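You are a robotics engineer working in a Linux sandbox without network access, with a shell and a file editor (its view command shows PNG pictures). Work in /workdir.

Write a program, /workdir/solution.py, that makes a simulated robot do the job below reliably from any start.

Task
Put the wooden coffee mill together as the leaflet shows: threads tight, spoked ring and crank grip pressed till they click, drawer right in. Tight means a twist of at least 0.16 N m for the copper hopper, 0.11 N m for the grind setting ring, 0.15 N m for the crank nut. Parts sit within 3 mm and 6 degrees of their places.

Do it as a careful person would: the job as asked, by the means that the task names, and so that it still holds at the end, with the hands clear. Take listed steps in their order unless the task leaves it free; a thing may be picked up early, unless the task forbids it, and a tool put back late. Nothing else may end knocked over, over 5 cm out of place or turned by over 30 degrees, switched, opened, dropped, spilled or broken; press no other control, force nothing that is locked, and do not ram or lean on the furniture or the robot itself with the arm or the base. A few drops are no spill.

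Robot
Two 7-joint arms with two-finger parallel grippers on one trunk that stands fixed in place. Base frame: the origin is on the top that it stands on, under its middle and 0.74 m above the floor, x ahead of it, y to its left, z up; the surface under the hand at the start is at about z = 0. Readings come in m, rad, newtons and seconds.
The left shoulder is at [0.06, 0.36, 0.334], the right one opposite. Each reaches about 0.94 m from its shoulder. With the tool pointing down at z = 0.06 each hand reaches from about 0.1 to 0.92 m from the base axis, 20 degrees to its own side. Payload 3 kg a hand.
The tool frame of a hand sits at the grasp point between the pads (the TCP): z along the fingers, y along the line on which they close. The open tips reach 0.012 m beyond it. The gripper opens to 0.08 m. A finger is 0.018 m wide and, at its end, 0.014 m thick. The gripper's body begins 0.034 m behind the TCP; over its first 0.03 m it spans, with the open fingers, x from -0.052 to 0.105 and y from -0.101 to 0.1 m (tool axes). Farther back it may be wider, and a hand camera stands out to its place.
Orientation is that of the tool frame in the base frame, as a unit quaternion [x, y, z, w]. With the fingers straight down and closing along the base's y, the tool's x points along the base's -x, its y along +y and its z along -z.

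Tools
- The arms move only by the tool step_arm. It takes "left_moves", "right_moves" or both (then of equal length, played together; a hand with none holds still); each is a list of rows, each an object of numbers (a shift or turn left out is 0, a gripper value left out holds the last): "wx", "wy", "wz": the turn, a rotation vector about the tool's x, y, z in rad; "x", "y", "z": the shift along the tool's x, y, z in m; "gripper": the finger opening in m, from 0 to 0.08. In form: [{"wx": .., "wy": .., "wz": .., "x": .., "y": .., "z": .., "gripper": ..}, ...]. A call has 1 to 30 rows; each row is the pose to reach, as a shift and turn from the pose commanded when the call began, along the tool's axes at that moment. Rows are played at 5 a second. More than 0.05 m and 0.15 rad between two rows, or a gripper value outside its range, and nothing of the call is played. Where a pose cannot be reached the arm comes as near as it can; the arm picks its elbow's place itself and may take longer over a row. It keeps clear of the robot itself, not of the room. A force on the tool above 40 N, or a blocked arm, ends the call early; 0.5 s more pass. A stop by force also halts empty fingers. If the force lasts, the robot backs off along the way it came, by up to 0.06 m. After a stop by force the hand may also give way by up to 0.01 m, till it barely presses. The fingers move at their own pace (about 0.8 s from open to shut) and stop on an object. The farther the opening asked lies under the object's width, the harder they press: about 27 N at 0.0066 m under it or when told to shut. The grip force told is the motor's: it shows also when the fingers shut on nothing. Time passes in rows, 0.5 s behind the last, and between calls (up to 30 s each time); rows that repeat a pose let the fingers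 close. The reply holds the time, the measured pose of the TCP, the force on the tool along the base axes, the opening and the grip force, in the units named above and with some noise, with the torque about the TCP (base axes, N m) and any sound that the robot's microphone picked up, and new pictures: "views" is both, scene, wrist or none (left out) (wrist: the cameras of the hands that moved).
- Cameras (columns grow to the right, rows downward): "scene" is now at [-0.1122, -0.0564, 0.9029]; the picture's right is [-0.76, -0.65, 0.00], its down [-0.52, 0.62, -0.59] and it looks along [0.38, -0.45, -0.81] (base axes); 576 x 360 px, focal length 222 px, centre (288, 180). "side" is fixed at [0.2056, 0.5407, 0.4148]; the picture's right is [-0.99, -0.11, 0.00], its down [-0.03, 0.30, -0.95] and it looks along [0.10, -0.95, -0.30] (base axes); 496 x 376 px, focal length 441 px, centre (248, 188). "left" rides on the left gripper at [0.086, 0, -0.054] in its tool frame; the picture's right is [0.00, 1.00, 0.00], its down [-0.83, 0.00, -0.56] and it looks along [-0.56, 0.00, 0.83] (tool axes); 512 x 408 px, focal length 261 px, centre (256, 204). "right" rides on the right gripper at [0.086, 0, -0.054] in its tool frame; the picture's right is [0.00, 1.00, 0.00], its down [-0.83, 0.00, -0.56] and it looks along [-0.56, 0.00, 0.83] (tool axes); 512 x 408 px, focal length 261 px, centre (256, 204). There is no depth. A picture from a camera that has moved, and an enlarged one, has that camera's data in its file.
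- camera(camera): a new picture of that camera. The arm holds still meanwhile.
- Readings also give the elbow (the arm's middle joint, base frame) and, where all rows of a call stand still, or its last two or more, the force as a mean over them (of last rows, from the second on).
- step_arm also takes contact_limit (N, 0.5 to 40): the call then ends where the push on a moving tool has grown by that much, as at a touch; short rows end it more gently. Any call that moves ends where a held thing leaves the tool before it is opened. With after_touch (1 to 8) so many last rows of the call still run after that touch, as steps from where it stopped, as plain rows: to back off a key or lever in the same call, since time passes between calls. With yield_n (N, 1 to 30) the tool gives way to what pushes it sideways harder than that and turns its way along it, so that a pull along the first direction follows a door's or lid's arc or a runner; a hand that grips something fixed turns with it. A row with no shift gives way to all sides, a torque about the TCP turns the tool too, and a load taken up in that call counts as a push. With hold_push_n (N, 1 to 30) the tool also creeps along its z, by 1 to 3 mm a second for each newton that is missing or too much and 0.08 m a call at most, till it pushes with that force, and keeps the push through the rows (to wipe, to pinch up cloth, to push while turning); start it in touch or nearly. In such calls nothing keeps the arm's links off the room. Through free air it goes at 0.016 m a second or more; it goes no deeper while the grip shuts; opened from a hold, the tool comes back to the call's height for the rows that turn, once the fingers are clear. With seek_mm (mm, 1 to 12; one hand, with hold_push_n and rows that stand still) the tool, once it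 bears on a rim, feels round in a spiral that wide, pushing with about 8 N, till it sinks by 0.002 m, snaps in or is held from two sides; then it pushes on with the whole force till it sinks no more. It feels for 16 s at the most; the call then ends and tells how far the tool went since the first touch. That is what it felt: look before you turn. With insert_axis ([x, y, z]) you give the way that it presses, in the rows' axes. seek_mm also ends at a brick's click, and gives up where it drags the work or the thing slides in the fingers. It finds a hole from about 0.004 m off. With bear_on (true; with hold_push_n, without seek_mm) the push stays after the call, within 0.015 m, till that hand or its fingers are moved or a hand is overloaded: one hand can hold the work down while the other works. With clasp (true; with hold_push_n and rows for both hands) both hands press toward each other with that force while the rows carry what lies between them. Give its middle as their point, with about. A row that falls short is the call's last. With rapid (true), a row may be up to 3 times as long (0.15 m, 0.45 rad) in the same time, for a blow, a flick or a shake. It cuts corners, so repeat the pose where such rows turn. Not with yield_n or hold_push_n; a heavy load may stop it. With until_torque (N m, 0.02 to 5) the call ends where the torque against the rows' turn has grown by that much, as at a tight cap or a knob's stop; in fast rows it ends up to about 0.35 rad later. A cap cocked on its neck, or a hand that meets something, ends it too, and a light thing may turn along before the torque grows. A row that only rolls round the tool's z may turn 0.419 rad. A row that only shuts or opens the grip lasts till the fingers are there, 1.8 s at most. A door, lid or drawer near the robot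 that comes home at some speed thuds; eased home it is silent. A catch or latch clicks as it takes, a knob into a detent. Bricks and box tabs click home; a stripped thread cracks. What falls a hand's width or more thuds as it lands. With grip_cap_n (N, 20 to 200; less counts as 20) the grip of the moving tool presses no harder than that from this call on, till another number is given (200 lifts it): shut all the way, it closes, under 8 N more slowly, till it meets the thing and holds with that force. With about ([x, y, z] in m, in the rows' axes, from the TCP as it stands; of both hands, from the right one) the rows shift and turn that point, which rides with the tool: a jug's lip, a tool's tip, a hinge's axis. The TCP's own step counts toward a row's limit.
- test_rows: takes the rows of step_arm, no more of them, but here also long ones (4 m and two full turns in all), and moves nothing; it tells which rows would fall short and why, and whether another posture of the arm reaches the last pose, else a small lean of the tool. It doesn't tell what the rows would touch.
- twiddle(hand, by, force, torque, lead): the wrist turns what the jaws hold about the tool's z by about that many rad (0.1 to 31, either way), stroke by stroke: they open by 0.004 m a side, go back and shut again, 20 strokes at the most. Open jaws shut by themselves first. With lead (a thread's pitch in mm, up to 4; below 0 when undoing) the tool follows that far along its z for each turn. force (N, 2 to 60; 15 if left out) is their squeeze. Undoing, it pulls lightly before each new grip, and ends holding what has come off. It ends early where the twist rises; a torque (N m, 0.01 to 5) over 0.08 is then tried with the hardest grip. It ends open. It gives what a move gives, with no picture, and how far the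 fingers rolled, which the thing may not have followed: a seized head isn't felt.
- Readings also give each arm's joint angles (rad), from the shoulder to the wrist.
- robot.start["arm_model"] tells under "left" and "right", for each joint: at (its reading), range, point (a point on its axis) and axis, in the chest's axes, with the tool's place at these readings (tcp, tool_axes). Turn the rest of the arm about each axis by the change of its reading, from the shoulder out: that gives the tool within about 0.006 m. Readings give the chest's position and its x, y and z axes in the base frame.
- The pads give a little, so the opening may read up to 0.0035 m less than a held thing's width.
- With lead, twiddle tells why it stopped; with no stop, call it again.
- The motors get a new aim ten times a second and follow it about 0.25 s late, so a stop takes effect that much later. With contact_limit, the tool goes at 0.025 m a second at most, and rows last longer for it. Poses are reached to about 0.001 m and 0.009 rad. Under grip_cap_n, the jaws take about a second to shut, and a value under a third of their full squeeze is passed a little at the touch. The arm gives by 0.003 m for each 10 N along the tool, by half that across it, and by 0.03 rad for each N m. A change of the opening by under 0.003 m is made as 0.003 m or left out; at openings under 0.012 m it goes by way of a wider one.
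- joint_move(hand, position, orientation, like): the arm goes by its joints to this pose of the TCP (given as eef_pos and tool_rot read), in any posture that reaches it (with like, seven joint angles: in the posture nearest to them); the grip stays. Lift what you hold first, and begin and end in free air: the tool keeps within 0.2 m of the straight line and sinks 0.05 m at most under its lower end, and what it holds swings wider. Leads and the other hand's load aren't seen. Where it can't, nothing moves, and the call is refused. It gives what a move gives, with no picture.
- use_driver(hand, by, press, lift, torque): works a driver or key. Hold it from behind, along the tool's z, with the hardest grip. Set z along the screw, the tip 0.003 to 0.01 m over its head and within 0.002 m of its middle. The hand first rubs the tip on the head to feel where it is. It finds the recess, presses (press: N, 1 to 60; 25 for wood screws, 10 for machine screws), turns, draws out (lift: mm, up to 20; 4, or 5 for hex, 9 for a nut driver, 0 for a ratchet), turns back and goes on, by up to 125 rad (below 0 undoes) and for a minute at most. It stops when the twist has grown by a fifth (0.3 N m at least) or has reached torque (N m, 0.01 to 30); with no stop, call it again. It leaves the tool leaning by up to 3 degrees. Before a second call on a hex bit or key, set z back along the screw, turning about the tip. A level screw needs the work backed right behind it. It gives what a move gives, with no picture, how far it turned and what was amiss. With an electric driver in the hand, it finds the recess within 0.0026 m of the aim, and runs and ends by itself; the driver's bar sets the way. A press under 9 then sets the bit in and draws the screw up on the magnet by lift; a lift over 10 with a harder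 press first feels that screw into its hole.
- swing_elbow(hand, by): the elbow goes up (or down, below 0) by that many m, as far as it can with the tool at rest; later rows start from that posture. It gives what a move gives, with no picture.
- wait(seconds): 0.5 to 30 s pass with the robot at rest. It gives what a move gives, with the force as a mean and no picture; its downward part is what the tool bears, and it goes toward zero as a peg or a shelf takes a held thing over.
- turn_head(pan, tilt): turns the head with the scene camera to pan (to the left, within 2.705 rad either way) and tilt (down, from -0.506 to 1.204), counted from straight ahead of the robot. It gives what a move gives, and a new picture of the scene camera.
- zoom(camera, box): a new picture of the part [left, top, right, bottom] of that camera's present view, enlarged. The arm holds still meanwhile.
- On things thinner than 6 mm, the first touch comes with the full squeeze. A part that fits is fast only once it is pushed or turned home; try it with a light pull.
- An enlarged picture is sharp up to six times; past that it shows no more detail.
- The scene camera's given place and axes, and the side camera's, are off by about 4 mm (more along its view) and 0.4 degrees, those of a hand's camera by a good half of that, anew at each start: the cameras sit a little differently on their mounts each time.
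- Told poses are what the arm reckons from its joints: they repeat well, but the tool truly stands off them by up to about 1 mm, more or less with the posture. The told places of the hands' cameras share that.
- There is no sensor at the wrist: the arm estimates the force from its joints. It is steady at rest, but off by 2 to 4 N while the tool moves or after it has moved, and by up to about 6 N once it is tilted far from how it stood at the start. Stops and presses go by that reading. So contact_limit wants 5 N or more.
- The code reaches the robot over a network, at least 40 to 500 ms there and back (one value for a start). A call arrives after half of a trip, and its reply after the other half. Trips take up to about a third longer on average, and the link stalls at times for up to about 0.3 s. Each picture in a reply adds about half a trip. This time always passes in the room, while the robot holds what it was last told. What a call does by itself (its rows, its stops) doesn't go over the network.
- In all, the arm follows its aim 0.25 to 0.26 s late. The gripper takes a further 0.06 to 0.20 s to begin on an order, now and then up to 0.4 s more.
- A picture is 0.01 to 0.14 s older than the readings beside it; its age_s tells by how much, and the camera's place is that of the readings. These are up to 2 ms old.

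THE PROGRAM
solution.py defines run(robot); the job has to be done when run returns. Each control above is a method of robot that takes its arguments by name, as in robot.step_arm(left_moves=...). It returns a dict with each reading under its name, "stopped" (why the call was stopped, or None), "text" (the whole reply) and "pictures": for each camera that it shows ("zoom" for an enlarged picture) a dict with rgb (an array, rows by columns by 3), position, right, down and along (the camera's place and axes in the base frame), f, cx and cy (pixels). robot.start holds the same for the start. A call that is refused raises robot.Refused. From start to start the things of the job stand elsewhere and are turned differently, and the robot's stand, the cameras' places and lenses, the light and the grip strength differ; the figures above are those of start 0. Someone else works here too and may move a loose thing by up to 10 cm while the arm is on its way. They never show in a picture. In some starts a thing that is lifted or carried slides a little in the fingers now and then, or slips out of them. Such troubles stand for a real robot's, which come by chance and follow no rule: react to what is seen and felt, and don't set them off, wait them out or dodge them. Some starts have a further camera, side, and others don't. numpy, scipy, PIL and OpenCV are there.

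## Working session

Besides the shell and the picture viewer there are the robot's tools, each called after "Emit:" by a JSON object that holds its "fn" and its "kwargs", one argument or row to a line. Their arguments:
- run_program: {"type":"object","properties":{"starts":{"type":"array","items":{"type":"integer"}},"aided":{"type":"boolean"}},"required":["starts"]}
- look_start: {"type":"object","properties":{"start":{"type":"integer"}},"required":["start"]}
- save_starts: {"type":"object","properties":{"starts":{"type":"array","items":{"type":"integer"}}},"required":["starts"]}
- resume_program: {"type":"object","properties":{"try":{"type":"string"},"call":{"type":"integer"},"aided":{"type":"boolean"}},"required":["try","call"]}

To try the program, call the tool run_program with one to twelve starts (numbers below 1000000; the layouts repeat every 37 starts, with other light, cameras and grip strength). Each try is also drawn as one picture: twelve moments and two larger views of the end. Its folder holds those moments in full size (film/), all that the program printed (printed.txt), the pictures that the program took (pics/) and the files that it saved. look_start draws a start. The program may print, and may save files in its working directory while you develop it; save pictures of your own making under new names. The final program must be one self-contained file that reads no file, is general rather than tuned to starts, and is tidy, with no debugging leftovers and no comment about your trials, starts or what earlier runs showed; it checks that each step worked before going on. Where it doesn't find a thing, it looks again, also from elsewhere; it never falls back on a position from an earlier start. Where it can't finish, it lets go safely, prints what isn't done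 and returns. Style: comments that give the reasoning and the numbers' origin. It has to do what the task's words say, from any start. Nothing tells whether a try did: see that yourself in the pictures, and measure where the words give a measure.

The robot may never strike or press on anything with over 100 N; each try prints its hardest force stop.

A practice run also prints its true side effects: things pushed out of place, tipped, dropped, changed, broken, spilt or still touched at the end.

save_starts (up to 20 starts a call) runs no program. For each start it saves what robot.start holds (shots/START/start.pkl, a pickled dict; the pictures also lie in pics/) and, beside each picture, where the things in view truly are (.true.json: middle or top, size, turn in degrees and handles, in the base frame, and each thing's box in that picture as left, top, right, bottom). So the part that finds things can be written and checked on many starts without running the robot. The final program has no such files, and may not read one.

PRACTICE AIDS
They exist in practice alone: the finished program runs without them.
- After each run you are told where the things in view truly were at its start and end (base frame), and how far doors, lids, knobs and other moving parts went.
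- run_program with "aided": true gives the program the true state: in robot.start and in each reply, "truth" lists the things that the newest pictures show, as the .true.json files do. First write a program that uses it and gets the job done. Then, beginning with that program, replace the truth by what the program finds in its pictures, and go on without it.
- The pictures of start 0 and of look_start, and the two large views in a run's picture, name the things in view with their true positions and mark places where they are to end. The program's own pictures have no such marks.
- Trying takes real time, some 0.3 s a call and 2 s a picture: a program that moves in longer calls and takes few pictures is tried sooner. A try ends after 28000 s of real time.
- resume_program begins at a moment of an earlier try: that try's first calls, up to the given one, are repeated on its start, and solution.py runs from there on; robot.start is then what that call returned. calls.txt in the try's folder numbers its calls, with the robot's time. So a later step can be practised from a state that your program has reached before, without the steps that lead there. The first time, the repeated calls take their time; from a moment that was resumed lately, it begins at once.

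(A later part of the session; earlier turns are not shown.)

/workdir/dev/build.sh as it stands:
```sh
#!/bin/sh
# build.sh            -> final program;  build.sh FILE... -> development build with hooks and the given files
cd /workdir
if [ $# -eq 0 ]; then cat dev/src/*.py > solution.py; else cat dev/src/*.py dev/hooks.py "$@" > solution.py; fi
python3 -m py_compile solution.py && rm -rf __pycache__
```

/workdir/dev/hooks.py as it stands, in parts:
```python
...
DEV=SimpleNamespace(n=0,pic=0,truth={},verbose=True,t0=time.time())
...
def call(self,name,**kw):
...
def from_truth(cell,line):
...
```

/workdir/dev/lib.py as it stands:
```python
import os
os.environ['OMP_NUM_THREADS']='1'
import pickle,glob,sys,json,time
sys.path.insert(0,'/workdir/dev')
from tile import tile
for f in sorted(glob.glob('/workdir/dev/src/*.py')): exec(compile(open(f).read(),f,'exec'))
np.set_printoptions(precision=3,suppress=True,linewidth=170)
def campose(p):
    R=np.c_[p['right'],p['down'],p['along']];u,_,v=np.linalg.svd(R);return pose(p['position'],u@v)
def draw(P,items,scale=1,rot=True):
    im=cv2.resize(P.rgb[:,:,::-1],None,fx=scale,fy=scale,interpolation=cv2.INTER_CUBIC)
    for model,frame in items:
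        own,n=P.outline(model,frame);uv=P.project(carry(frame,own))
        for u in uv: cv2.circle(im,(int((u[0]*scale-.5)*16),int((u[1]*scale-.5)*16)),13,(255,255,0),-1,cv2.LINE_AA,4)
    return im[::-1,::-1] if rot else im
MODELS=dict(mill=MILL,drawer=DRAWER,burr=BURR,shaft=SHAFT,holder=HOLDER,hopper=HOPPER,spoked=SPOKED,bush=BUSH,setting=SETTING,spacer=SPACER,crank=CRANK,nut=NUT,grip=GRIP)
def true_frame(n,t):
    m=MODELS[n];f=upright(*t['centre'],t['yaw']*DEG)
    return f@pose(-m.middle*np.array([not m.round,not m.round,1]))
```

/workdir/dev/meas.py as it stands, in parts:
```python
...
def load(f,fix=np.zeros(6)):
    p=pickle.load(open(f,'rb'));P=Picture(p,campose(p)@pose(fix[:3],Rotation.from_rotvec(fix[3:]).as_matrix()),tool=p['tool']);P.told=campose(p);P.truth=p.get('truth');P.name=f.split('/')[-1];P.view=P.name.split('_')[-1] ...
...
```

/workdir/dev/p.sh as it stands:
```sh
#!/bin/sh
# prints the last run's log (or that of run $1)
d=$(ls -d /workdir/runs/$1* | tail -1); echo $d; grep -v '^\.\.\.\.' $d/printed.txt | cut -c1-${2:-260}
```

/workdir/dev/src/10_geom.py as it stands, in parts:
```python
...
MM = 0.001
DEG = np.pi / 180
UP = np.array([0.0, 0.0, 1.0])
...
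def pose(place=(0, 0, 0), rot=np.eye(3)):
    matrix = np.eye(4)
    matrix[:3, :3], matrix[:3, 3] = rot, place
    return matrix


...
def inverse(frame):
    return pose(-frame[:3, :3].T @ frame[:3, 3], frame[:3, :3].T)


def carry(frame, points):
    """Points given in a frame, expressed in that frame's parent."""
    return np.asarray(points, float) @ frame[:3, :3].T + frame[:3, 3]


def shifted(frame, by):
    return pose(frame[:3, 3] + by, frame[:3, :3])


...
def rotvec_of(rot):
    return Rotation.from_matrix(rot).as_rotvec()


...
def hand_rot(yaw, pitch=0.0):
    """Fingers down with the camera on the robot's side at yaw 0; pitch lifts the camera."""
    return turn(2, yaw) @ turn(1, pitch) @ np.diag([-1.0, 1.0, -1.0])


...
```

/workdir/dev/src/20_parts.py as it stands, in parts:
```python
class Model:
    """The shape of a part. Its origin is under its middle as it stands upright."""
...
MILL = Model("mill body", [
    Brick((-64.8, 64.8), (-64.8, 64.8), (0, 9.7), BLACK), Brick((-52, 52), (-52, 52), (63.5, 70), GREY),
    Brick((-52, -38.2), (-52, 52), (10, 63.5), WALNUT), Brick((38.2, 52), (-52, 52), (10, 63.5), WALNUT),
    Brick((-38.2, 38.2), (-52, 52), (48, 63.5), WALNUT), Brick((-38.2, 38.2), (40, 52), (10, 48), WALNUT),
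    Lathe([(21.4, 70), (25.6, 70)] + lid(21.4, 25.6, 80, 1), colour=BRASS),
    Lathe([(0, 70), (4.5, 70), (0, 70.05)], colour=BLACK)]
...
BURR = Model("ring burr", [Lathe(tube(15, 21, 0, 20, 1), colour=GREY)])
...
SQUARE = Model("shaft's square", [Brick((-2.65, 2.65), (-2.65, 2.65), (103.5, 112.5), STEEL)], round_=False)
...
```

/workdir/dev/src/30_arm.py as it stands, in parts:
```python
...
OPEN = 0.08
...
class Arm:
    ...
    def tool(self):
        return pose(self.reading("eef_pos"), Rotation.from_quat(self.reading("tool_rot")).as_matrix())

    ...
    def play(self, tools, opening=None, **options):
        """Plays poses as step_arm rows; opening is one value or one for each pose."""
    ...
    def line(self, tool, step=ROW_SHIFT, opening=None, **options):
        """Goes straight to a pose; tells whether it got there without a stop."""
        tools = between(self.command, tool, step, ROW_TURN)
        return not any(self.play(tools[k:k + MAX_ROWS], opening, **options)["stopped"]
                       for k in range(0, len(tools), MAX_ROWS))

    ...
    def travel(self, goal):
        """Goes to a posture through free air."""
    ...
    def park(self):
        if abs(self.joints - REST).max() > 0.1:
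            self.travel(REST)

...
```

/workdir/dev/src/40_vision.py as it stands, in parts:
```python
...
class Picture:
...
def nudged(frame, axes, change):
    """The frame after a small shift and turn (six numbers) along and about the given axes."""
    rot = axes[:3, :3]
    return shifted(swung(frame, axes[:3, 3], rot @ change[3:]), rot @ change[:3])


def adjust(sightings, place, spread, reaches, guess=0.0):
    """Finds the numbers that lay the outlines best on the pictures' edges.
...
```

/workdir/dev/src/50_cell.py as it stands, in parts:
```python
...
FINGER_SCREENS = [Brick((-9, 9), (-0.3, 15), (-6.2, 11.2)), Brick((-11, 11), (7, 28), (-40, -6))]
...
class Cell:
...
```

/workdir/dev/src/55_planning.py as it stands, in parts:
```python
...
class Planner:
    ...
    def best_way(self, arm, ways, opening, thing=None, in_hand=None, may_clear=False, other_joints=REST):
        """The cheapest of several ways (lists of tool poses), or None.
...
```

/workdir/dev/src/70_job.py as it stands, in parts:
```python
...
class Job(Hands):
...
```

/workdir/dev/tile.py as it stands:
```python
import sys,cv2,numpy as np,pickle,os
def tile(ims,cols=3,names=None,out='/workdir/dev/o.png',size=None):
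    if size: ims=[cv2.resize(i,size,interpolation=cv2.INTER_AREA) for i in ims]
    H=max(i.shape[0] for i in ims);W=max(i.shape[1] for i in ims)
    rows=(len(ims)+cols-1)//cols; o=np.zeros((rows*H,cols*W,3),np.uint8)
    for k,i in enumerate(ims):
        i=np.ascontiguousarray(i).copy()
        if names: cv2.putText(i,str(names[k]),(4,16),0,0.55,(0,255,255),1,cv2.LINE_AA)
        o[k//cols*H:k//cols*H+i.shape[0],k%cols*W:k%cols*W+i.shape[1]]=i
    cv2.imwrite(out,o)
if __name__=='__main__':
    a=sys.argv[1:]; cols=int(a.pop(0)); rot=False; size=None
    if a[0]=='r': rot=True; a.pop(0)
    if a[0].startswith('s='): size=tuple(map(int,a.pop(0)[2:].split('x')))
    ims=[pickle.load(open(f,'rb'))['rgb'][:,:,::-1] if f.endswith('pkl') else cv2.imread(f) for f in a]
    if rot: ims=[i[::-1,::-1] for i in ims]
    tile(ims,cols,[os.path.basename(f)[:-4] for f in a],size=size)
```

```bash
cd /workdir; dev/p.sh 030_start21 330 | sed -n '/===== crank nut/,$p' | grep -v "roll yaw\|^\[.*fit" | cut -c1-330 | head -70; dev/p.sh 030_start21 300 | grep -i "heard"
```

```text
[299] ===== crank nut
[299] plan crank nut right cost 0.9+0.2 w24 pitch 0 in way [] uses [('r', 0.2)] 0.2s
[309]   in hand moved [-0.41  0.5  -0.11] [-0.2  -0.83 -0.01] origin [-0.86  0.56 16.19]
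[312] step_arm r {'contact_limit': 7.0} [ 391.6 -103.4  198.9] F [-2.7, -1.7, -0.5] T [0.15, -0.26, -0.02] w 23.0 | stopped in row 9 (right hand): touch
[317] twiddle r {'by': 31, 'force': 15, 'torque': 0.25, 'lead': 0.8} [ 391.6 -103.1  191.6] F [-2.6, -1.8, 0.9] T [0.19, -0.2, 0.09] w 37.4 | fingers rolled: 18.326 / strokes: 7
[318] tw [('body', -91.0, 0, [0.0, 0.08]), ('hopper', -163.0, 0, [0.07, 0.125]), ('ring', 41.0, 0, [0.12, 0.14]), ('ring', -97.0, 0, [0.132, 0.152]), ('shaft', 100.0, 1, [0.058, 0.183]), ('crank', 100.0, 7, [0.151, 0.186]), ('nut', -58.0, 1, [0.174, 0.193]), ('grip', -6.0, 84, [-0.008, 0.036])]
[318] stopped= None
[319] twiddle r {'by': 31, 'force': 15, 'torque': 0.25, 'lead': 0.8} [ 391.5 -102.9  189.5] F [-1.1, -0.2, -1.2] T [-0.06, -0.12, 0.05] w 37.4 | fingers rolled: 15.708 / strokes: 6
[320] tw [('body', -91.0, 0, [0.0, 0.08]), ('hopper', -163.0, 0, [0.07, 0.125]), ('ring', 41.0, 0, [0.12, 0.14]), ('ring', -97.0, 0, [0.132, 0.152]), ('shaft', 98.0, 1, [0.058, 0.183]), ('crank', 100.0, 5, [0.154, 0.185]), ('nut', 121.0, 1, [0.172, 0.191]), ('grip', -6.0, 84, [-0.008, 0.036])]
[320] stopped= None
[321] twiddle r {'by': 31, 'force': 15, 'torque': 0.25, 'lead': 0.8} [ 392.1 -103.1  189. ] F [-2.9, 0.2, -0.1] T [-0.12, -0.22, 0.07] w 37.4 | fingers rolled: 8.011 / strokes: 5 / stopped: the twist at the wrist rose to the torque asked for
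[322] tw [('body', -91.0, 0, [0.0, 0.08]), ('hopper', -163.0, 0, [0.07, 0.125]), ('ring', 41.0, 0, [0.12, 0.14]), ('ring', -97.0, 0, [0.132, 0.152]), ('shaft', 93.0, 1, [0.058, 0.183]), ('crank', 100.0, 1, [0.16, 0.184]), ('nut', -17.0, 1, [0.171, 0.19]), ('grip', -6.0, 84, [-0.008, 0.036])]
[322] stopped= the twist at the wrist rose to the torque asked for
[323] twiddle r {'by': 31, 'force': 15, 'torque': 0.25, 'lead': 0.8} [ 392.2 -103.5  188.6] F [-2.8, -1.0, -0.3] T [-0.03, -0.31, 0.1] w 36.7 | fingers rolled: 0.524 / strokes: 2 / stopped: the twist at the wrist rose to the torque asked for
[324] tw [('body', -91.0, 0, [0.0, 0.08]), ('hopper', -163.0, 0, [0.07, 0.125]), ('ring', 41.0, 0, [0.12, 0.14]), ('ring', -97.0, 0, [0.132, 0.152]), ('shaft', 93.0, 1, [0.058, 0.183]), ('crank', 100.0, 1, [0.16, 0.184]), ('nut', -17.0, 1, [0.171, 0.19]), ('grip', -6.0, 84, [-0.008, 0.036])]
[324] stopped= the twist at the wrist rose to the torque asked for
[328]     open yaw 169.33 Tz 0.05 F [-3.1, -0.3, -1.0] w 36.7 grip 0.0
[329]     open yaw 169.33 Tz 0.05 F [-3.2, -0.4, -1.1] w 36.7 grip 0.1
[331]     shut yaw 169.33 Tz 0.05 F [-3.2, -0.3, -1.0] w 23.8 grip 34.0
[332]     shut yaw 169.33 Tz 0.05 F [-3.3, -0.2, -1.0] w 23.8 grip 34.3
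[349]     stay yaw 155.65 Tz 0.16 F [-3.3, 0.7, -1.2] w 23.4 grip 33.7
[350] probed [('body', -91.0, 0, [0.0, 0.08]), ('hopper', -163.0, 0, [0.07, 0.125]), ('ring', 41.0, 0, [0.12, 0.14]), ('ring', -97.0, 0, [0.132, 0.152]), ('shaft', 92.0, 1, [0.058, 0.183]), ('crank', 99.0, 1, [0.16, 0.184]), ('nut', -22.0, 1, [0.171, 0.19]), ('grip', -6.0, 84, [-0.008, 0.036])]
[352]     open yaw 155.65 Tz 0.09 F [-3.4, 1.0, -1.4] w 38.2 grip 0.1
[353]     open yaw 155.65 Tz 0.09 F [-3.1, 1.0, -1.3] w 38.2 grip 0.0
[375] done [('body', -91.0, 0, [0.0, 0.08]), ('hopper', -163.0, 0, [0.07, 0.125]), ('ring', 41.0, 0, [0.12, 0.14]), ('ring', -97.0, 0, [0.132, 0.152]), ('shaft', -98.0, 0, [0.058, 0.183]), ('crank', -90.0, 0, [0.161, 0.184]), ('nut', 148.0, 0, [0.171, 0.19]), ('grip', -6.0, 84, [-0.008, 0.036])]
[375] ===== crank grip
[377] plan crank grip left cost 3.1+0.8 w29 pitch -35 in way [] uses [('l', 0.7), ('r', 0.8), ('l', 0.8)] 1.0s
[391]   in hand moved [-1.4   0.26 -1.59] [-0.16 -1.91 -0.71] origin [11.53  0.16 20.94]
[394] step_arm l {'contact_limit': 7.0} [ 391.5 -173.2  207.6] F [1.0, 2.0, 1.1] T [-0.3, 0.16, -0.07] w 27.4 | heard: pop / stopped in row 9 (left hand): touch
[395] step_arm l {'contact_limit': 7.0} [ 392.  -173.5  207.4] F [0.0, 1.2, 0.6] T [-0.18, 0.09, -0.08] w 27.4 | stopped in row 4 (left hand): touch
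[397] step_arm l {'contact_limit': 7.0} [ 391.6 -172.7  207.4] F [0.6, 1.2, 1.0] T [-0.2, 0.09, 0.0] w 27.4 | stopped in row 4 (left hand): touch
[398] step_arm l {'contact_limit': 7.0} [ 391.9 -173.2  207.4] F [0.3, 1.1, 1.5] T [-0.16, 0.08, -0.01] w 27.4 | stopped in row 4 (left hand): touch
[400] step_arm l {'contact_limit': 7.0} [ 391.9 -173.9  207.5] F [1.3, 1.3, 0.7] T [-0.25, 0.2, -0.11] w 27.4 | stopped in row 5 (left hand): touch
[401] step_arm l {'contact_limit': 7.0} [ 392.  -173.6  207.3] F [1.1, 1.3, 0.0] T [-0.31, 0.16, 0.03] w 27.4 | stopped in row 4 (left hand): touch
[403] step_arm l {'contact_limit': 7.0} [ 391.6 -171.6  207.4] F [0.6, 0.4, 0.9] T [-0.12, 0.11, 0.0] w 27.4 | stopped in row 5 (left hand): touch
[404] step_arm l {'contact_limit': 7.0} [ 392.2 -171.1  207.3] F [0.2, 1.1, 1.1] T [-0.17, 0.08, -0.01] w 27.4 | stopped in row 4 (left hand): touch
[406] step_arm l {'contact_limit': 7.0} [ 392.7 -173.2  207.3] F [0.6, 1.0, 0.1] T [-0.24, 0.16, -0.04] w 27.4 | stopped in row 5 (left hand): touch
[407] step_arm l {'contact_limit': 7.0} [ 392.9 -172.1  207.6] F [0.0, 0.8, 1.0] T [-0.32, -0.02, -0.09] w 27.4 | stopped in row 4 (left hand): touch
[409] step_arm l {'contact_limit': 7.0} [ 391.5 -173.6  207.6] F [1.4, 0.0, 0.9] T [-0.07, 0.2, -0.07] w 27.4 | stopped in row 5 (left hand): touch
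[410] step_arm l {'contact_limit': 7.0} [ 390.6 -173.3  207.2] F [0.3, 0.6, 0.3] T [-0.19, 0.17, 0.02] w 27.4 | stopped in row 4 (left hand): touch
[412] step_arm l {'contact_limit': 7.0} [ 392.2 -175.1  205.7] F [0.5, 0.8, -2.4] T [-0.34, 0.15, 0.0] w 27.4 | stopped in row 6 (left hand): touch
[421] step_arm l {'contact_limit': 7.0} [ 393.1 -176.9  220. ] F [-0.7, 1.2, 0.9] T [-0.13, -0.06, -0.03] w 14.4 | stopped in row 8 (left hand): touch
[425] step_arm l {'contact_limit': 30} [ 393.3 -177.7  216.8] F [0.5, -0.5, 13.0] T [-0.13, 0.12, 0.01] w 14.4 | heard: snap
[433] done [('body', -91.0, 0, [0.0, 0.08]), ('hopper', -163.0, 0, [0.07, 0.125]), ('ring', 41.0, 0, [0.121, 0.141]), ('ring', -96.0, 0, [0.133, 0.153]), ('shaft', -96.0, 1, [0.059, 0.184]), ('crank', -89.0, 1, [0.161, 0.185]), ('nut', 149.0, 1, [0.172, 0.191]), ('grip', 55.0, 1, [0.171, 0.208])]
[435] end [('body', -91.0, 0, [0.0, 0.08]), ('hopper', -163.0, 0, [0.07, 0.125]), ('ring', 41.0, 0, [0.121, 0.141]), ('ring', -96.0, 0, [0.133, 0.153]), ('shaft', -96.0, 1, [0.059, 0.184]), ('crank', -89.0, 1, [0.161, 0.185]), ('nut', 149.0, 1, [0.172, 0.191]), ('grip', 55.0, 1, [0.171, 0.208])]
[186] step_arm r {'contact_limit': 30} [ 392.3 -104.   146.8] F [-4.9, -4.0, 16.4] T [0.29, 0.0, -0.14] w 21.2 | heard: snap
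[394] step_arm l {'contact_limit': 7.0} [ 391.5 -173.2  207.6] F [1.0, 2.0, 1.1] T [-0.3, 0.16, -0.07] w 27.4 | heard: pop / stopped in row 9 (left hand): touch
[425] step_arm l {'contact_limit': 30} [ 393.3 -177.7  216.8] F [0.5, -0.5, 13.0] T [-0.13, 0.12, 0.01] w 14.4 | heard: snap
```

```bash
cd /workdir; dev/p.sh 030_start3 200 | grep -v "touch$" | sed -n '/===== drawer/,$p' | head -70; echo; dev/p.sh 030_start8 200 | sed -n '/===== spoked/,$p' | grep -v "touch$" | head -30
```

```text
[24] ===== drawer
[24] plan drawer left cost 7.9+6.1 w74 pitch -15 in way ['copper hopper', 'grind setting ring'] uses [('l', 6.1), ('l', 6.1), ('l', 6.2)] 5.0s
[24]   move copper hopper right cost 0.8+0.7 w59 pitch 40 in way [] [ 0.22 -0.12] -> [0.17 0.05] 2.4s
[27]   fit007 copper hopper at [ 218.54 -117.25   -0.54] yaw 55.0 tilt 0.0 share 0.89
[33]   fit008 copper hopper at [165.59  47.35  80.03] yaw 0.1 tilt 0.7 share 0.79
[33]   in hand moved [-0.61  0.07  0.53] [-0.03 -0.56 -0.02] origin [-29.6   0.1  36.8]
[39]   fit009 copper hopper at [164.76  47.32  -0.48] yaw -0.0 tilt 0.0 share 0.90
[39] plan drawer left cost 5.4+3.6 w74 pitch -15 in way ['grind setting ring'] uses [('l', 3.6), ('l', 3.6), ('l', 3.7)] 2.6s
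[39]   move grind setting ring left cost 0.7+1.3 w40 pitch 0 in way [] [ 0.3 -0.1] -> [ 0.14 -0.06] 2.1s
[47]   fit010 grind setting ring at [298.32 -97.7   -0.14] yaw -91.0 tilt 0.0 share 0.89
[56]   fit011 grind setting ring at [132.83 -58.98  80.32] yaw 160.2 tilt 0.4 share 0.84
[56]   in hand moved [-0.37 -0.39 -0.  ] [-0.05 -0.16 -0.01] origin [-0.1  -0.37 21.4 ]
[62]   fit012 grind setting ring at [133.82 -59.01  -0.01] yaw 160.0 tilt 0.0 share 0.93
[62] plan drawer left cost 2.9+1.2 w74 pitch -15 in way [] uses [('l', 0.8), ('l', 1.2), ('r', 2.4)] 0.3s
[64]   fit013 mill at [ 422.2  -133.59   -0.49] yaw -91.6 tilt 0.0 share 0.93
[67]   fit014 drawer at [ 286.74 -411.6    -0.58] yaw 167.6 tilt 0.0 share 0.78
[74]   fit015 drawer at [ 306.77 -130.52   89.15] yaw -91.9 tilt 0.1 share 0.76
[74]   in hand moved [0.14 0.21 1.05] [0.16 0.12 0.16] origin [-13.39   0.08  31.77]
[81]   fit016 mill at [ 422.22 -133.7    -0.41] yaw -91.4 tilt 0.0 share 0.87
[91]   truth drawer ([0.404, -0.133, 0.032], -91.0, 0, [0.01, 0.054])
[91]   truth mill body ([0.425, -0.133, 0.04], -91.0, 0, [0.0, 0.08])
[91] ===== ring burr
[91] plan ring burr left cost 2.8+1.3 w42 pitch 20 in way [] uses [('l', 1.2), ('r', 1.2), ('r', 1.2)] 1.0s
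[94]   fit017 ring burr at [ 101.17 -190.85   -0.12] yaw -41.0 tilt 0.0 share 0.87
[101]   fit018 ring burr at [ 421.57 -135.94   91.63] yaw -151.1 tilt 0.5 share 0.90
[101]   in hand moved [-0.63 -0.39 -0.82] [ 0.07  0.53 -0.01] origin [-7.56 -0.42 23.88]
[102]   fit019 mill at [ 424.47 -134.12   -0.19] yaw -91.4 tilt 0.0 share 0.93
[142]   fit020 ring burr at [ 422.31 -134.63   88.53] yaw -151.6 tilt 1.2 share 0.73
[142]   in hand moved [-0.01  0.07  2.56] [-0.01  1.17  0.  ] origin [-7.09 -0.34 26.59]
[143]   fit021 mill at [ 424.35 -134.08   -0.23] yaw -91.5 tilt 0.0 share 0.93
[181]   fit022 ring burr at [ 423.06 -136.85   92.03] yaw -151.6 tilt 1.2 share 0.72
[181]   in hand moved [ 0.05  0.05 -0.6 ] [ 0.06 -1.21  0.03] origin [-7.59 -0.33 25.83]
[182]   fit023 mill at [ 424.28 -134.17   -0.21] yaw -91.5 tilt 0.0 share 0.92
[219] TROUBLE the ring burr does not go down to its place
[222]   truth ring burr ([0.424, -0.137, 0.104], -150.0, 11, [0.088, 0.119])
Traceback (most recent call last):
  File "solution.py", line 2062, in run
    j.fit(th); break
    ~~~~~^^^^
  File "solution.py", line 1904, in fit
    arm = self.lower_on(thing)
  File "solution.py", line 1734, in lower_on
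    raise Trouble(f"the {thing} does not go down to its place")
<run_path>.Trouble: the ring burr does not go down to its place
[223] end [('body', -91.0, 0, [0.0, 0.08]), ('hopper', 1.0, 0, [0.0, 0.055]), ('ring', -141.0, 0, [0.0, 0.02]), ('ring', 162.0, 0, [0.0, 0.02]), ('shaft', -89.0, 0, [0.004, 0.129]), ('crank', 62.0, 0,

[194] ===== spoked ring
[194] plan spoked ring left cost 2.6+1.4 w23 pitch 35 in way [] uses [('r', 1.3), ('l', 1.4)] 0.7s
[200]   fit023 spoked ring at [455.59 112.76  -0.17] yaw -80.0 tilt 0.0 share 0.92
[207]   fit024 spoked ring at [ 423.51 -120.15  194.12] yaw 155.1 tilt 1.3 share 0.61
[207]   in hand moved [ 0.26  0.04 -1.03] [0.11 1.16 0.08] origin [-14.43  -0.02  22.23]
[208]   fit025 mill at [ 422.97 -119.93   -0.87] yaw -86.3 tilt 0.0 share 0.82
[246]   fit026 spoked ring at [ 422.69 -123.38  196.09] yaw 153.7 tilt 0.5 share 0.64
[246]   in hand moved [ 1.05  0.17 -2.52] [-0.02  0.37 -0.01] origin [-13.24   0.16  19.8 ]
[247]   fit027 mill at [ 423.21 -120.04   -0.58] yaw -86.3 tilt 0.0 share 0.80
[285]   fit028 spoked ring at [ 423.64 -123.77  195.2 ] yaw 153.6 tilt 0.4 share 0.65
[285]   in hand moved [ 0.53 -0.07 -1.18] [-0.02  0.31 -0.02] origin [-12.6    0.1   18.69]
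[286]   fit029 mill at [ 423.15 -119.78   -0.73] yaw -86.2 tilt 0.0 share 0.78
[323] TROUBLE the spoked ring does not go down to its place
[326]   truth spoked ring ([0.426, -0.119, 0.196], 157.0, 3, [0.185, 0.208])
Traceback (most recent call last):
  File "solution.py", line 2062, in run
    j.fit(th); break
    ~~~~~^^^^
  File "solution.py", line 1904, in fit
    arm = self.lower_on(thing)
  File "solution.py", line 1734, in lower_on
    raise Trouble(f"the {thing} does not go down to its place")
<run_path>.Trouble: the spoked ring does not go down to its place
[327] end [('body', -86.0, 0, [0.0, 0.08]), ('hopper', -75.0, 0, [0.07, 0.125]), ('ring', 157.0, 3, [0.185, 0.208]), ('ring', 77.0, 0, [0.0, 0.02]), ('shaft', -86.0, 0, [0.058, 0.183]), ('crank', 163.
```

```bash
cd /workdir/runs; dev=../dev; grep -n "fit0.. crank grip\|fit0.. mill\|fit0.. crank at" 030_start21/printed.txt | tail -12 | cut -c1-120; python3 $dev/tile.py 3 030_start3/fit018*.jpg 030_start3/fit022*.jpg 030_start8/fit024*.jpg 030_start28/fit040*.jpg 030_start21/fit050*.jpg 030_start21/fit051*.jpg
```

```text
154:[361]   fit044 crank at [ 390.41 -102.59  160.63] yaw 100.1 tilt 0.7 share 0.91
155:[364]   fit045 mill at [ 390.73 -102.86   -0.34] yaw -90.9 tilt 0.0 share 0.80
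156:[373]   fit046 mill at [ 390.36 -103.17   -0.17] yaw -90.6 tilt 0.0 share 0.85
157:[374]   fit047 crank at [ 390.85 -103.24  160.91] yaw -90.7 tilt 0.4 share 0.87
160:[377]   fit048 crank grip at [221.32 180.17  11.48] yaw -105.4 tilt 84.0 share 0.97
162:[384]   fit049 crank grip at [223.36 181.54  11.23] yaw -105.2 tilt 84.0 share 0.97
163:[391]   fit050 crank grip at [ 390.14 -174.18  201.9 ] yaw -90.0 tilt 2.0 share 0.94
165:[392]   fit051 mill at [ 392.47 -102.8    -0.55] yaw -90.0 tilt 0.0 share 0.87
179:[417]   fit052 mill at [ 392.43 -104.1    -0.18] yaw -89.8 tilt 0.0 share 0.79
180:[418]   fit053 crank grip at [ 392.99 -176.12  171.03] yaw -89.9 tilt 0.0 share 0.86
183:[431]   fit054 mill at [ 390.61 -103.17    0.55] yaw -90.5 tilt 0.0 share 0.80
184:[432]   fit055 crank at [ 390.68 -103.79  161.57] yaw -89.4 tilt 0.8 share 0.88
```

View /workdir/dev/o.png

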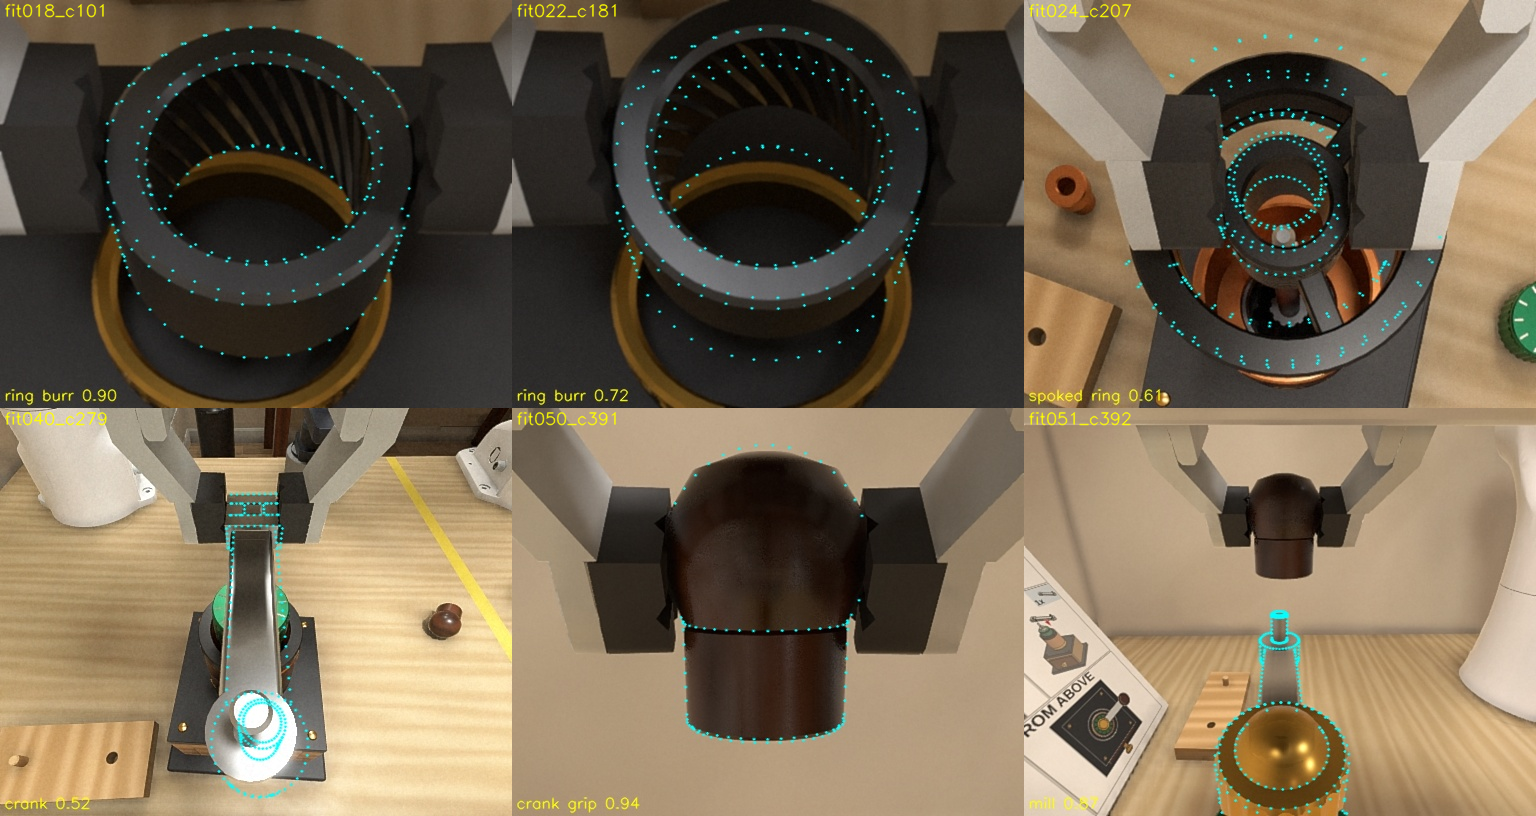

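```bash
cd /workdir; dev/p.sh 030_start3 150 | grep "calibrated\|^\[10[0-9]\]\|^\[1[123][0-9]\]" | sed "s/step_arm l {'contact_limit': 7.0}//; s/| stopped.*//" | head -40; dev/p.sh 030_start8 150 | grep "calibrated\|^\[19[5-9]\]\|^\[20[0-9]\]\|^\[21[0-9]\]"| sed "s/step_arm l {'contact_limit': 7.0}//; s/| stopped.*//"; dev/p.sh 030_start28 150 | grep "calibrated"; dev/p.sh 030_start21 150 | grep "calibrated"; for s in 8 21 28; do echo $s; dev/p.sh 030_start$s 150 | awk '/=====/{if(n)print name,n; name=$3" "$4; n=0} /touch|contact_limit/{n++} END{print name,n}' | tr '\n' ';'; done
```

```text
[11] calibrated left [ 1.03  0.85 -2.1 ] [ 2.06 -0.26  0.13] mill [ 421.93 -133.39    0.1 ] -91.37890085768163
[24] calibrated right [-1.28 -0.05  6.24] [-1.57  0.73  2.02] mill [ 423.88 -133.55   -0.97] -91.52828804243241
[101]   fit018 ring burr at [ 421.57 -135.94   91.63] yaw -151.1 tilt 0.5 share 0.90
[101]   in hand moved [-0.63 -0.39 -0.82] [ 0.07  0.53 -0.01] origin [-7.56 -0.42 23.88]
[102]   fit019 mill at [ 424.47 -134.12   -0.19] yaw -91.4 tilt 0.0 share 0.93
[104]  [ 425.5 -134.5  104.2] F [-1.4, 2.1, 0.9] T [-0.02, -0.02, -0.16] w 41.0 
[105]  [ 425.7 -134.6  103.9] F [0.1, 1.0, 0.3] T [0.02, -0.13, -0.18] w 41.0 
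[107]  [ 424.6 -135.2  104.6] F [-0.9, 1.9, 1.0] T [-0.04, -0.06, -0.25] w 41.0 
[108]  [ 424.6 -135.3  104.5] F [-0.8, 1.6, 0.6] T [-0.07, -0.03, -0.16] w 41.0 
[110]  [ 426.1 -135.7  103.9] F [-0.1, 1.1, 0.7] T [-0.08, -0.11, -0.05] w 41.0 
[111]  [ 426.1 -135.6  103.8] F [-0.4, 1.4, 1.1] T [-0.04, -0.1, -0.06] w 41.0 
[113]  [ 424.9 -134.6  104.2] F [-1.1, 1.4, 1.1] T [-0.07, -0.28, -0.09] w 41.0 
[114]  [ 424.8 -134.3  104. ] F [1.7, 1.2, 1.0] T [0.15, -0.05, -0.11] w 41.0 
[116]  [ 425.7 -135.3  103.7] F [-0.4, 2.5, 0.3] T [-0.03, -0.21, -0.08] w 41.0 
[117]  [ 425.7 -134.5  102.8] F [-0.5, 2.9, 0.6] T [-0.03, -0.22, -0.16] w 41.0 
[118]  [ 425.8 -134.5  102.7] F [0.2, 2.3, 0.8] T [-0.03, -0.2, -0.08] w 41.0 
[120]  [ 423.2 -134.9  105. ] F [1.1, 1.6, 1.5] T [0.06, 0.02, -0.16] w 41.0 
[121]  [ 424.6 -134.9  103.7] F [0.7, 2.3, 0.9] T [0.03, -0.24, -0.08] w 41.0 
[122]  [ 424.6 -134.9  103.6] F [1.0, 2.0, 0.9] T [0.12, -0.18, -0.02] w 41.0 
[124]  [ 424.2 -137.   104.6] F [-0.3, 1.2, -0.2] T [0.21, -0.09, -0.09] w 41.0 
[125]  [ 424.2 -137.1  104.5] F [-0.2, 0.8, -0.1] T [0.16, -0.15, -0.07] w 41.0 
[127]  [ 425.2 -132.4  102.5] F [0.9, 1.6, -0.3] T [-0.06, -0.18, -0.15] w 41.0 
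[128]  [ 425.7 -133.6  101.9] F [2.3, 1.5, -0.1] T [-0.22, -0.36, -0.13] w 41.0 
[130]  [ 425.4 -134.8  102.8] F [1.9, 4.2, 1.3] T [-0.1, -0.08, -0.19] w 41.0 
[131]  [ 425.6 -134.9  102.8] F [3.0, 3.5, 1.2] T [-0.06, -0.12, -0.18] w 41.0 
[133]  [ 423.5 -135.   104.3] F [2.2, 0.1, 1.4] T [0.08, -0.33, -0.08] w 41.0 
[134]  [ 423.5 -134.5  104.2] F [2.7, 1.3, 1.7] T [-0.05, -0.14, -0.18] w 41.0 
[136]  [ 423.9 -135.9  104.3] F [1.6, 1.5, 1.1] T [-0.13, -0.2, 0.12] w 41.0 
[137]  [ 423.8 -135.9  104.3] F [1.9, 1.0, 1.5] T [-0.14, -0.18, -0.02] w 41.0 
[139]  [ 425.8 -133.9  102.1] F [-0.7, 0.5, 0.3] T [0.03, -0.19, -0.12] w 41.0 
[12] calibrated left [-0.65  0.26 -1.25] [-4.28 -6.07 -2.49] mill [ 419.25 -119.06   -0.26] -85.76515966810454
[25] calibrated right [-2.58 -1.7  -2.34] [1.11 1.29 5.44] mill [ 418.6  -116.96   -1.28] -85.9836155911526
[200]   fit023 spoked ring at [455.59 112.76  -0.17] yaw -80.0 tilt 0.0 share 0.92
[207]   fit024 spoked ring at [ 423.51 -120.15  194.12] yaw 155.1 tilt 1.3 share 0.61
[207]   in hand moved [ 0.26  0.04 -1.03] [0.11 1.16 0.08] origin [-14.43  -0.02  22.23]
[208]   fit025 mill at [ 422.97 -119.93   -0.87] yaw -86.3 tilt 0.0 share 0.82
[210]  [ 422.7 -119.9  155.3] F [-0.7, -1.2, 3.0] T [0.05, -0.1, 0.16] w 20.9 
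[211]  [ 422.4 -119.9  154.9] F [0.3, -1.5, 1.8] T [0.07, -0.09, 0.17] w 20.9 
[213]  [ 422.5 -120.2  154.5] F [0.1, -0.3, 3.0] T [-0.05, 0.06, 0.12] w 20.9 
[214]  [ 422.7 -119.7  154.1] F [0.5, 0.0, 2.2] T [0.02, 0.06, 0.13] w 20.9 
[216]  [ 421.3 -119.8  153.8] F [0.6, -0.7, 2.1] T [0.03, -0.02, 0.17] w 20.9 
[217]  [ 421.  -119.7  153.7] F [0.9, -0.8, 2.4] T [0.05, 0.05, 0.19] w 20.9 
[219]  [ 423.8 -119.5  154. ] F [0.1, 0.0, 1.0] T [-0.09, -0.05, 0.06] w 20.9 
[11] calibrated left [0.97 1.26 3.71] [-0.52  0.32 -0.69] mill [ 389.63 -115.54   -0.96] -92.07276662553518
[24] calibrated right [0.21 1.23 1.5 ] [ 5.5  -0.37  1.38] mill [ 387.19 -117.11   -0.63] -92.15502426330278
[11] calibrated left [ 1.08  0.21 -6.41] [-7.91 -1.2  -0.04] mill [ 393.32 -104.1     4.26] -87.5785296581292
[24] calibrated right [ 4.14 -1.29  4.57] [ 1.66  0.16 -0.08] mill [ 390.27 -103.82   -0.85] -87.86176839198424
8
drawer  3;ring burr 8;burr shaft 2;copper hopper 1;spoked ring 72;21
drawer  3;burr shaft 2;copper hopper 2;spoked ring 3;bronze bush 16;grind setting 2;crank spacer 3;crank  4;crank nut 1;crank grip 15;28
drawer  3;ring burr 2;copper hopper 2;spoked ring 3;bronze bush 3;grind setting 2;crank spacer 2;crank  0;
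```

```bash
cd /workdir/dev; cat > pics.py <<'E'
from lib import *
BYNAME={m.name:m for m in list(MODELS.values())+[SQUARE]}
def load_fit(path):
    d=pickle.load(open(path,'rb'))
    fing=[(s,f) for s,f in zip([s for s in FINGER_SCREENS for _ in (0,1)],d['fingers'])]
    P=Picture(dict(rgb=d['rgb'],f=d['f'],cx=d['cx'],cy=d['cy']),d['camera'],fing,d['tool'])
    return P,d['items']
def free_fit(P,model,frame,spread,reach=2e-3,rounds=(1,.6,.35,.2,.2)):
    axes=pose(carry(frame,model.middle))
    n,sh=adjust([(P,model)],lambda n:[nudged(frame,axes,n)],spread,reach*np.array(rounds))
    return nudged(frame,axes,n),sh
E
cat > t5.py <<'E'
from pics import *
P,it=load_fit('../runs/030_start3/fit018.pkl'); P2,it2=load_fit('../runs/030_start3/fit019.pkl')
fb=it[0][1]; fm=it2[0][1]
print('eye',P.eye*1e3,'tool',P.tool[:3,3]*1e3,P.tool[:3,0],P.tool[:3,2])
print('burr',fb[:3,3]*1e3,'mill',fm[:3,3]*1e3)
f,sh=free_fit(P,BURR,fb,[.003]*3+[.05,.05,0],1e-3); print('burr free',f[:3,3]*1e3,f[:3,2],sh)
P.screens=P.fingers+[(s,f) for s in BURR.solids]
COL=Model('collar',[MILL.solids[6]])
g,sh=free_fit(P,COL,fm,[.003]*3+[0,0,0],1e-3); print('collar free',g[:3,3]*1e3,sh)
g2,sh=free_fit(P,COL,fm,[.003]*2+[0,0,0,0],1e-3); print('collar z fixed',g2[:3,3]*1e3,sh)
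a=draw(P,[(COL,fm)],1.5); b=draw(P,[(COL,g)],1.5); P.screens=P.fingers
tile([a,b,draw(P,[(BURR,f)],1.5),draw(P2,[(MILL,fm)],1.5)],2)
E
python3 t5.py
```

```text
eye [423.725 -74.125 199.544] tool [ 421.973 -136.921  116.659] [0.02  0.941 0.339] [ 0.007  0.339 -0.941]
burr [ 421.57  -135.943   91.63 ] mill [ 424.474 -134.122   -0.186]
burr free [ 421.595 -136.101   91.392] [-0.003 -0.009  1.   ] 0.9029686450958252
collar free [ 424.426 -134.591   -0.56 ] 0.9371086955070496
collar z fixed [ 424.396 -134.411   -0.186] 0.9317682385444641
```

View /workdir/dev/o.png

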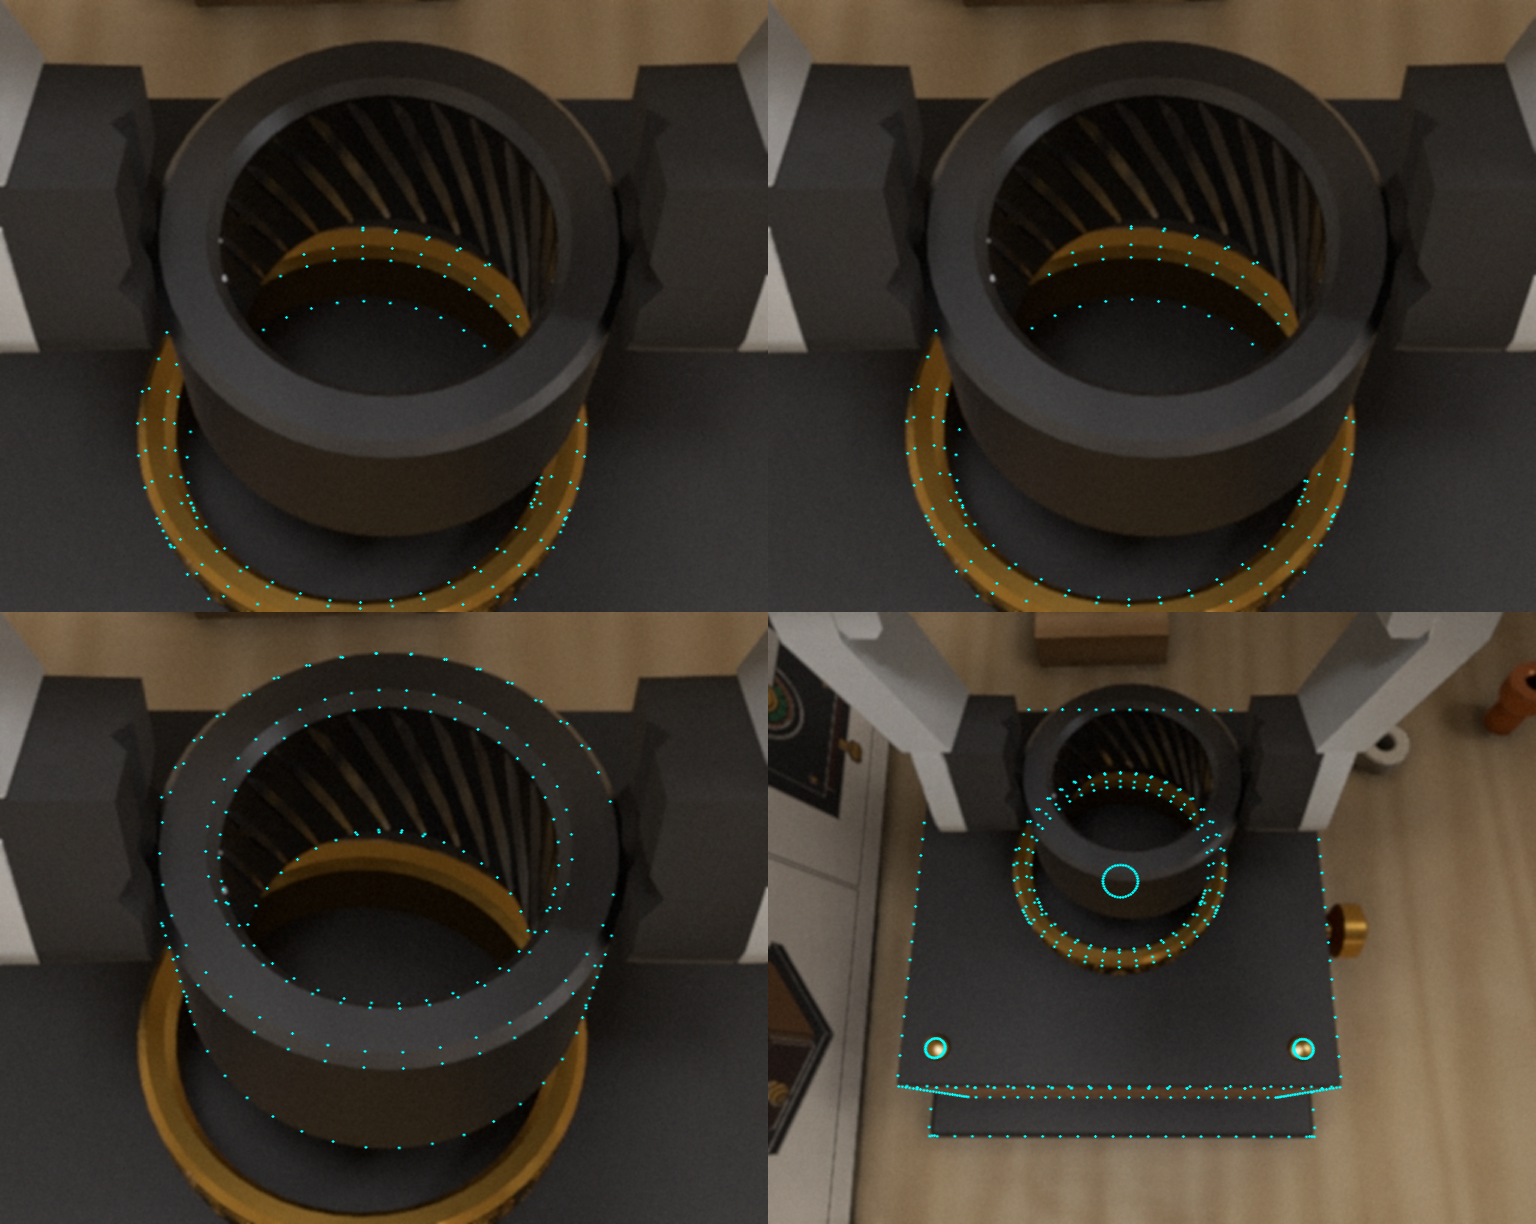

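```bash
cd /workdir; cat > dev/x10.py <<'E'
def run(robot):
    DEV.verbose=False
    c=Cell(robot); j=Job(c); from_truth(c,.167); a=c.right; c.left.park()
    t=pose((.36,-.3,.30),hand_rot(0,20*DEG)); w=j.best_way(a,[[t]],OPEN); a.travel(w.posture); a.line(t)
    def err(): return np.r_[(a.tool-a.command)[:3,3]*1e3,rotvec_of(a.tool[:3,:3]@a.command[:3,:3].T)*1e3]
    def seq(tag,d,n,rows=1,**o):
        print(tag)
        for k in range(n):
            a.play([shifted(a.command,np.array(d)*MM*(i+1)) for i in range(rows)],**o); print('  ',err())
    print(err())
    seq('x 0.3',(.3,0,0),7); seq('z -0.8',(0,0,-.8),5); seq('z -0.45',(0,0,-.45),5); seq('z -1.2',(0,0,-1.2),4)
    seq('20 rows .4',(0,0,-.4),3,20); seq('10 rows .4 cl',(0,0,-.4),3,10,contact_limit=7)
    print('creep')
    for k in range(5):
        b=a.tool; ax=(a.command[:3,:3].T@-UP).tolist()
        r=c.call('step_arm',right_moves=[dict(x=0.)]*2,hold_push_n=3,insert_axis=ax); print('  ',(a.tool-b)[:3,3]*1e3,rotvec_of(a.tool[:3,:3]@b[:3,:3].T)*1e3,r['t'])
        a.command=a.tool; a.play([a.command]); print('    still',err()); a.line(t); print('    back',err())
    print('creep along z')
    for k in range(3):
        b=a.tool
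        r=c.call('step_arm',right_moves=[dict(x=0.)]*2,hold_push_n=3); print('  ',(inverse(b)@a.tool)[:3,3]*1e3,r['t'])
        a.command=a.tool; a.line(t)
    print('.'*1500)
E
dev/build.sh dev/x10.py
```

```text
(no output)
```

Emit:
{"fn": "run_program", "kwargs": {
  "starts": [3],
  "aided": true
}}

```text
start 3: the program ran to its end; ended at 73 s after 51 calls; force stops 0; side effects: none; picture: runs/031_start3/film.png
truly, at the start (base frame, m): wooden coffee mill middle [0.423, -0.133, 0.04], turned -91.0 degrees; grounds drawer middle [0.288, -0.41, 0.022], turned 168.0 degrees; ring burr middle [0.102, -0.19, 0.01], turned -41.0 degrees; burr shaft middle [0.431, -0.3, 0.066], turned -89.0 degrees; bronze bush middle [0.262, -0.236, 0.012], turned -160.0 degrees; crank spacer middle [0.317, -0.221, 0.004], turned -138.0 degrees; mill crank middle [0.252, 0.01, 0.012], turned 62.0 degrees; copper hopper middle [0.218, -0.117, 0.028], turned 55.0 degrees; spoked bearing ring middle [0.418, 0.107, 0.01], turned -141.0 degrees; grind setting ring middle [0.299, -0.097, 0.01], turned -91.0 degrees; crank nut middle [0.395, -0.01, 0.009], turned 109.0 degrees; crank grip middle [0.326, 0.115, 0.014], turned -128.0 degrees; shaft holder middle [0.432, -0.335, 0.014], turned -89.0 degrees; leaflet middle [0.614, -0.078, 0.133], turned -89.0 degrees; mesh filter middle [0.44, 0.25, 0.032], turned -90.0 degrees; teal dripper middle [0.31, 0.239, 0.033], turned -90.0 degrees
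truly, at the end (base frame, m): wooden coffee mill middle [0.423, -0.133, 0.04], turned -91.0 degrees; grounds drawer middle [0.288, -0.41, 0.022], turned 168.0 degrees; ring burr middle [0.102, -0.19, 0.01], turned -41.0 degrees; burr shaft middle [0.431, -0.3, 0.066], turned -89.0 degrees; bronze bush middle [0.262, -0.236, 0.012], turned -160.0 degrees; crank spacer middle [0.317, -0.221, 0.004], turned -138.0 degrees; mill crank middle [0.252, 0.01, 0.012], turned 62.0 degrees; copper hopper middle [0.218, -0.117, 0.028], turned 55.0 degrees; spoked bearing ring middle [0.418, 0.107, 0.01], turned -141.0 degrees; grind setting ring middle [0.299, -0.097, 0.01], turned -91.0 degrees; crank nut middle [0.395, -0.01, 0.009], turned 109.0 degrees; crank grip middle [0.326, 0.115, 0.014], turned -128.0 degrees; shaft holder middle [0.432, -0.335, 0.014], turned -89.0 degrees; leaflet middle [0.614, -0.078, 0.133], turned -89.0 degrees
5  3.59 -1.34 -2.66]
   [ 0.4   0.1  -0.15  3.59 -1.34 -2.66]
   [ 0.2   0.3   0.35  3.59 -1.34 -2.66]
10 rows .4 cl
   [ 0.2   0.3  -0.15  3.59 -1.34 -2.66]
   [ 0.3   0.3  -0.25  3.59 -1.34 -2.66]
   [ 0.1   0.2  -0.85  3.59  0.63 -2.66]
creep
   [ 0.3  0.1 -1.3] [-0.   -1.97 -0.  ] 50.8
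    still [0.  0.  0.1 0.  0.  0. ]
    back [-0.1  -0.6   0.1  -5.21  0.63  4.98]
   [ 0.2 -0.2 -3.8] [-0.    1.97 -0.01] 54.3
    still [ 0.    0.    0.    0.   -1.97  0.01]
    back [-0.6   0.7  -0.7   3.59 -1.34 -2.66]
   [ 0.2 -0.1 -2.7] [0.   1.97 0.  ] 57.6
    still [ 0.1   0.    0.2  -0.   -1.97 -0.  ]
    back [ 0.1  -0.5  -0.4   3.59 -1.34 -2.66]
   [ 0.   0.2 -2.4] [0.   1.97 0.  ] 60.9
    still [ 0.1   0.    0.1  -0.   -1.97 -0.  ]
    back [-0.7  -0.1  -0.9  -5.21  0.63  4.98]
   [ 0.1  0.1 -2.6] [0. 0. 0.] 64.2
    still [0. 0. 0. 0. 0. 0.]
    back [ 0.7   0.3  -0.5   3.59 -1.34 -2.66]
creep along z
   [ 0.16 -0.03  6.01] 67.4
   [-0.12 -0.46  5.69] 69.6
   [-0.27  0.1   3.09] 71.8
............................................................................................................................................................................................................................................................................................................................................................................................................................................................................................................................................................................................................................................................................................................................................................................................................................................................................................................................................................................................................................................................................................................................................................................................................................................................................................................................................................................................................................................................................................................................................................
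```

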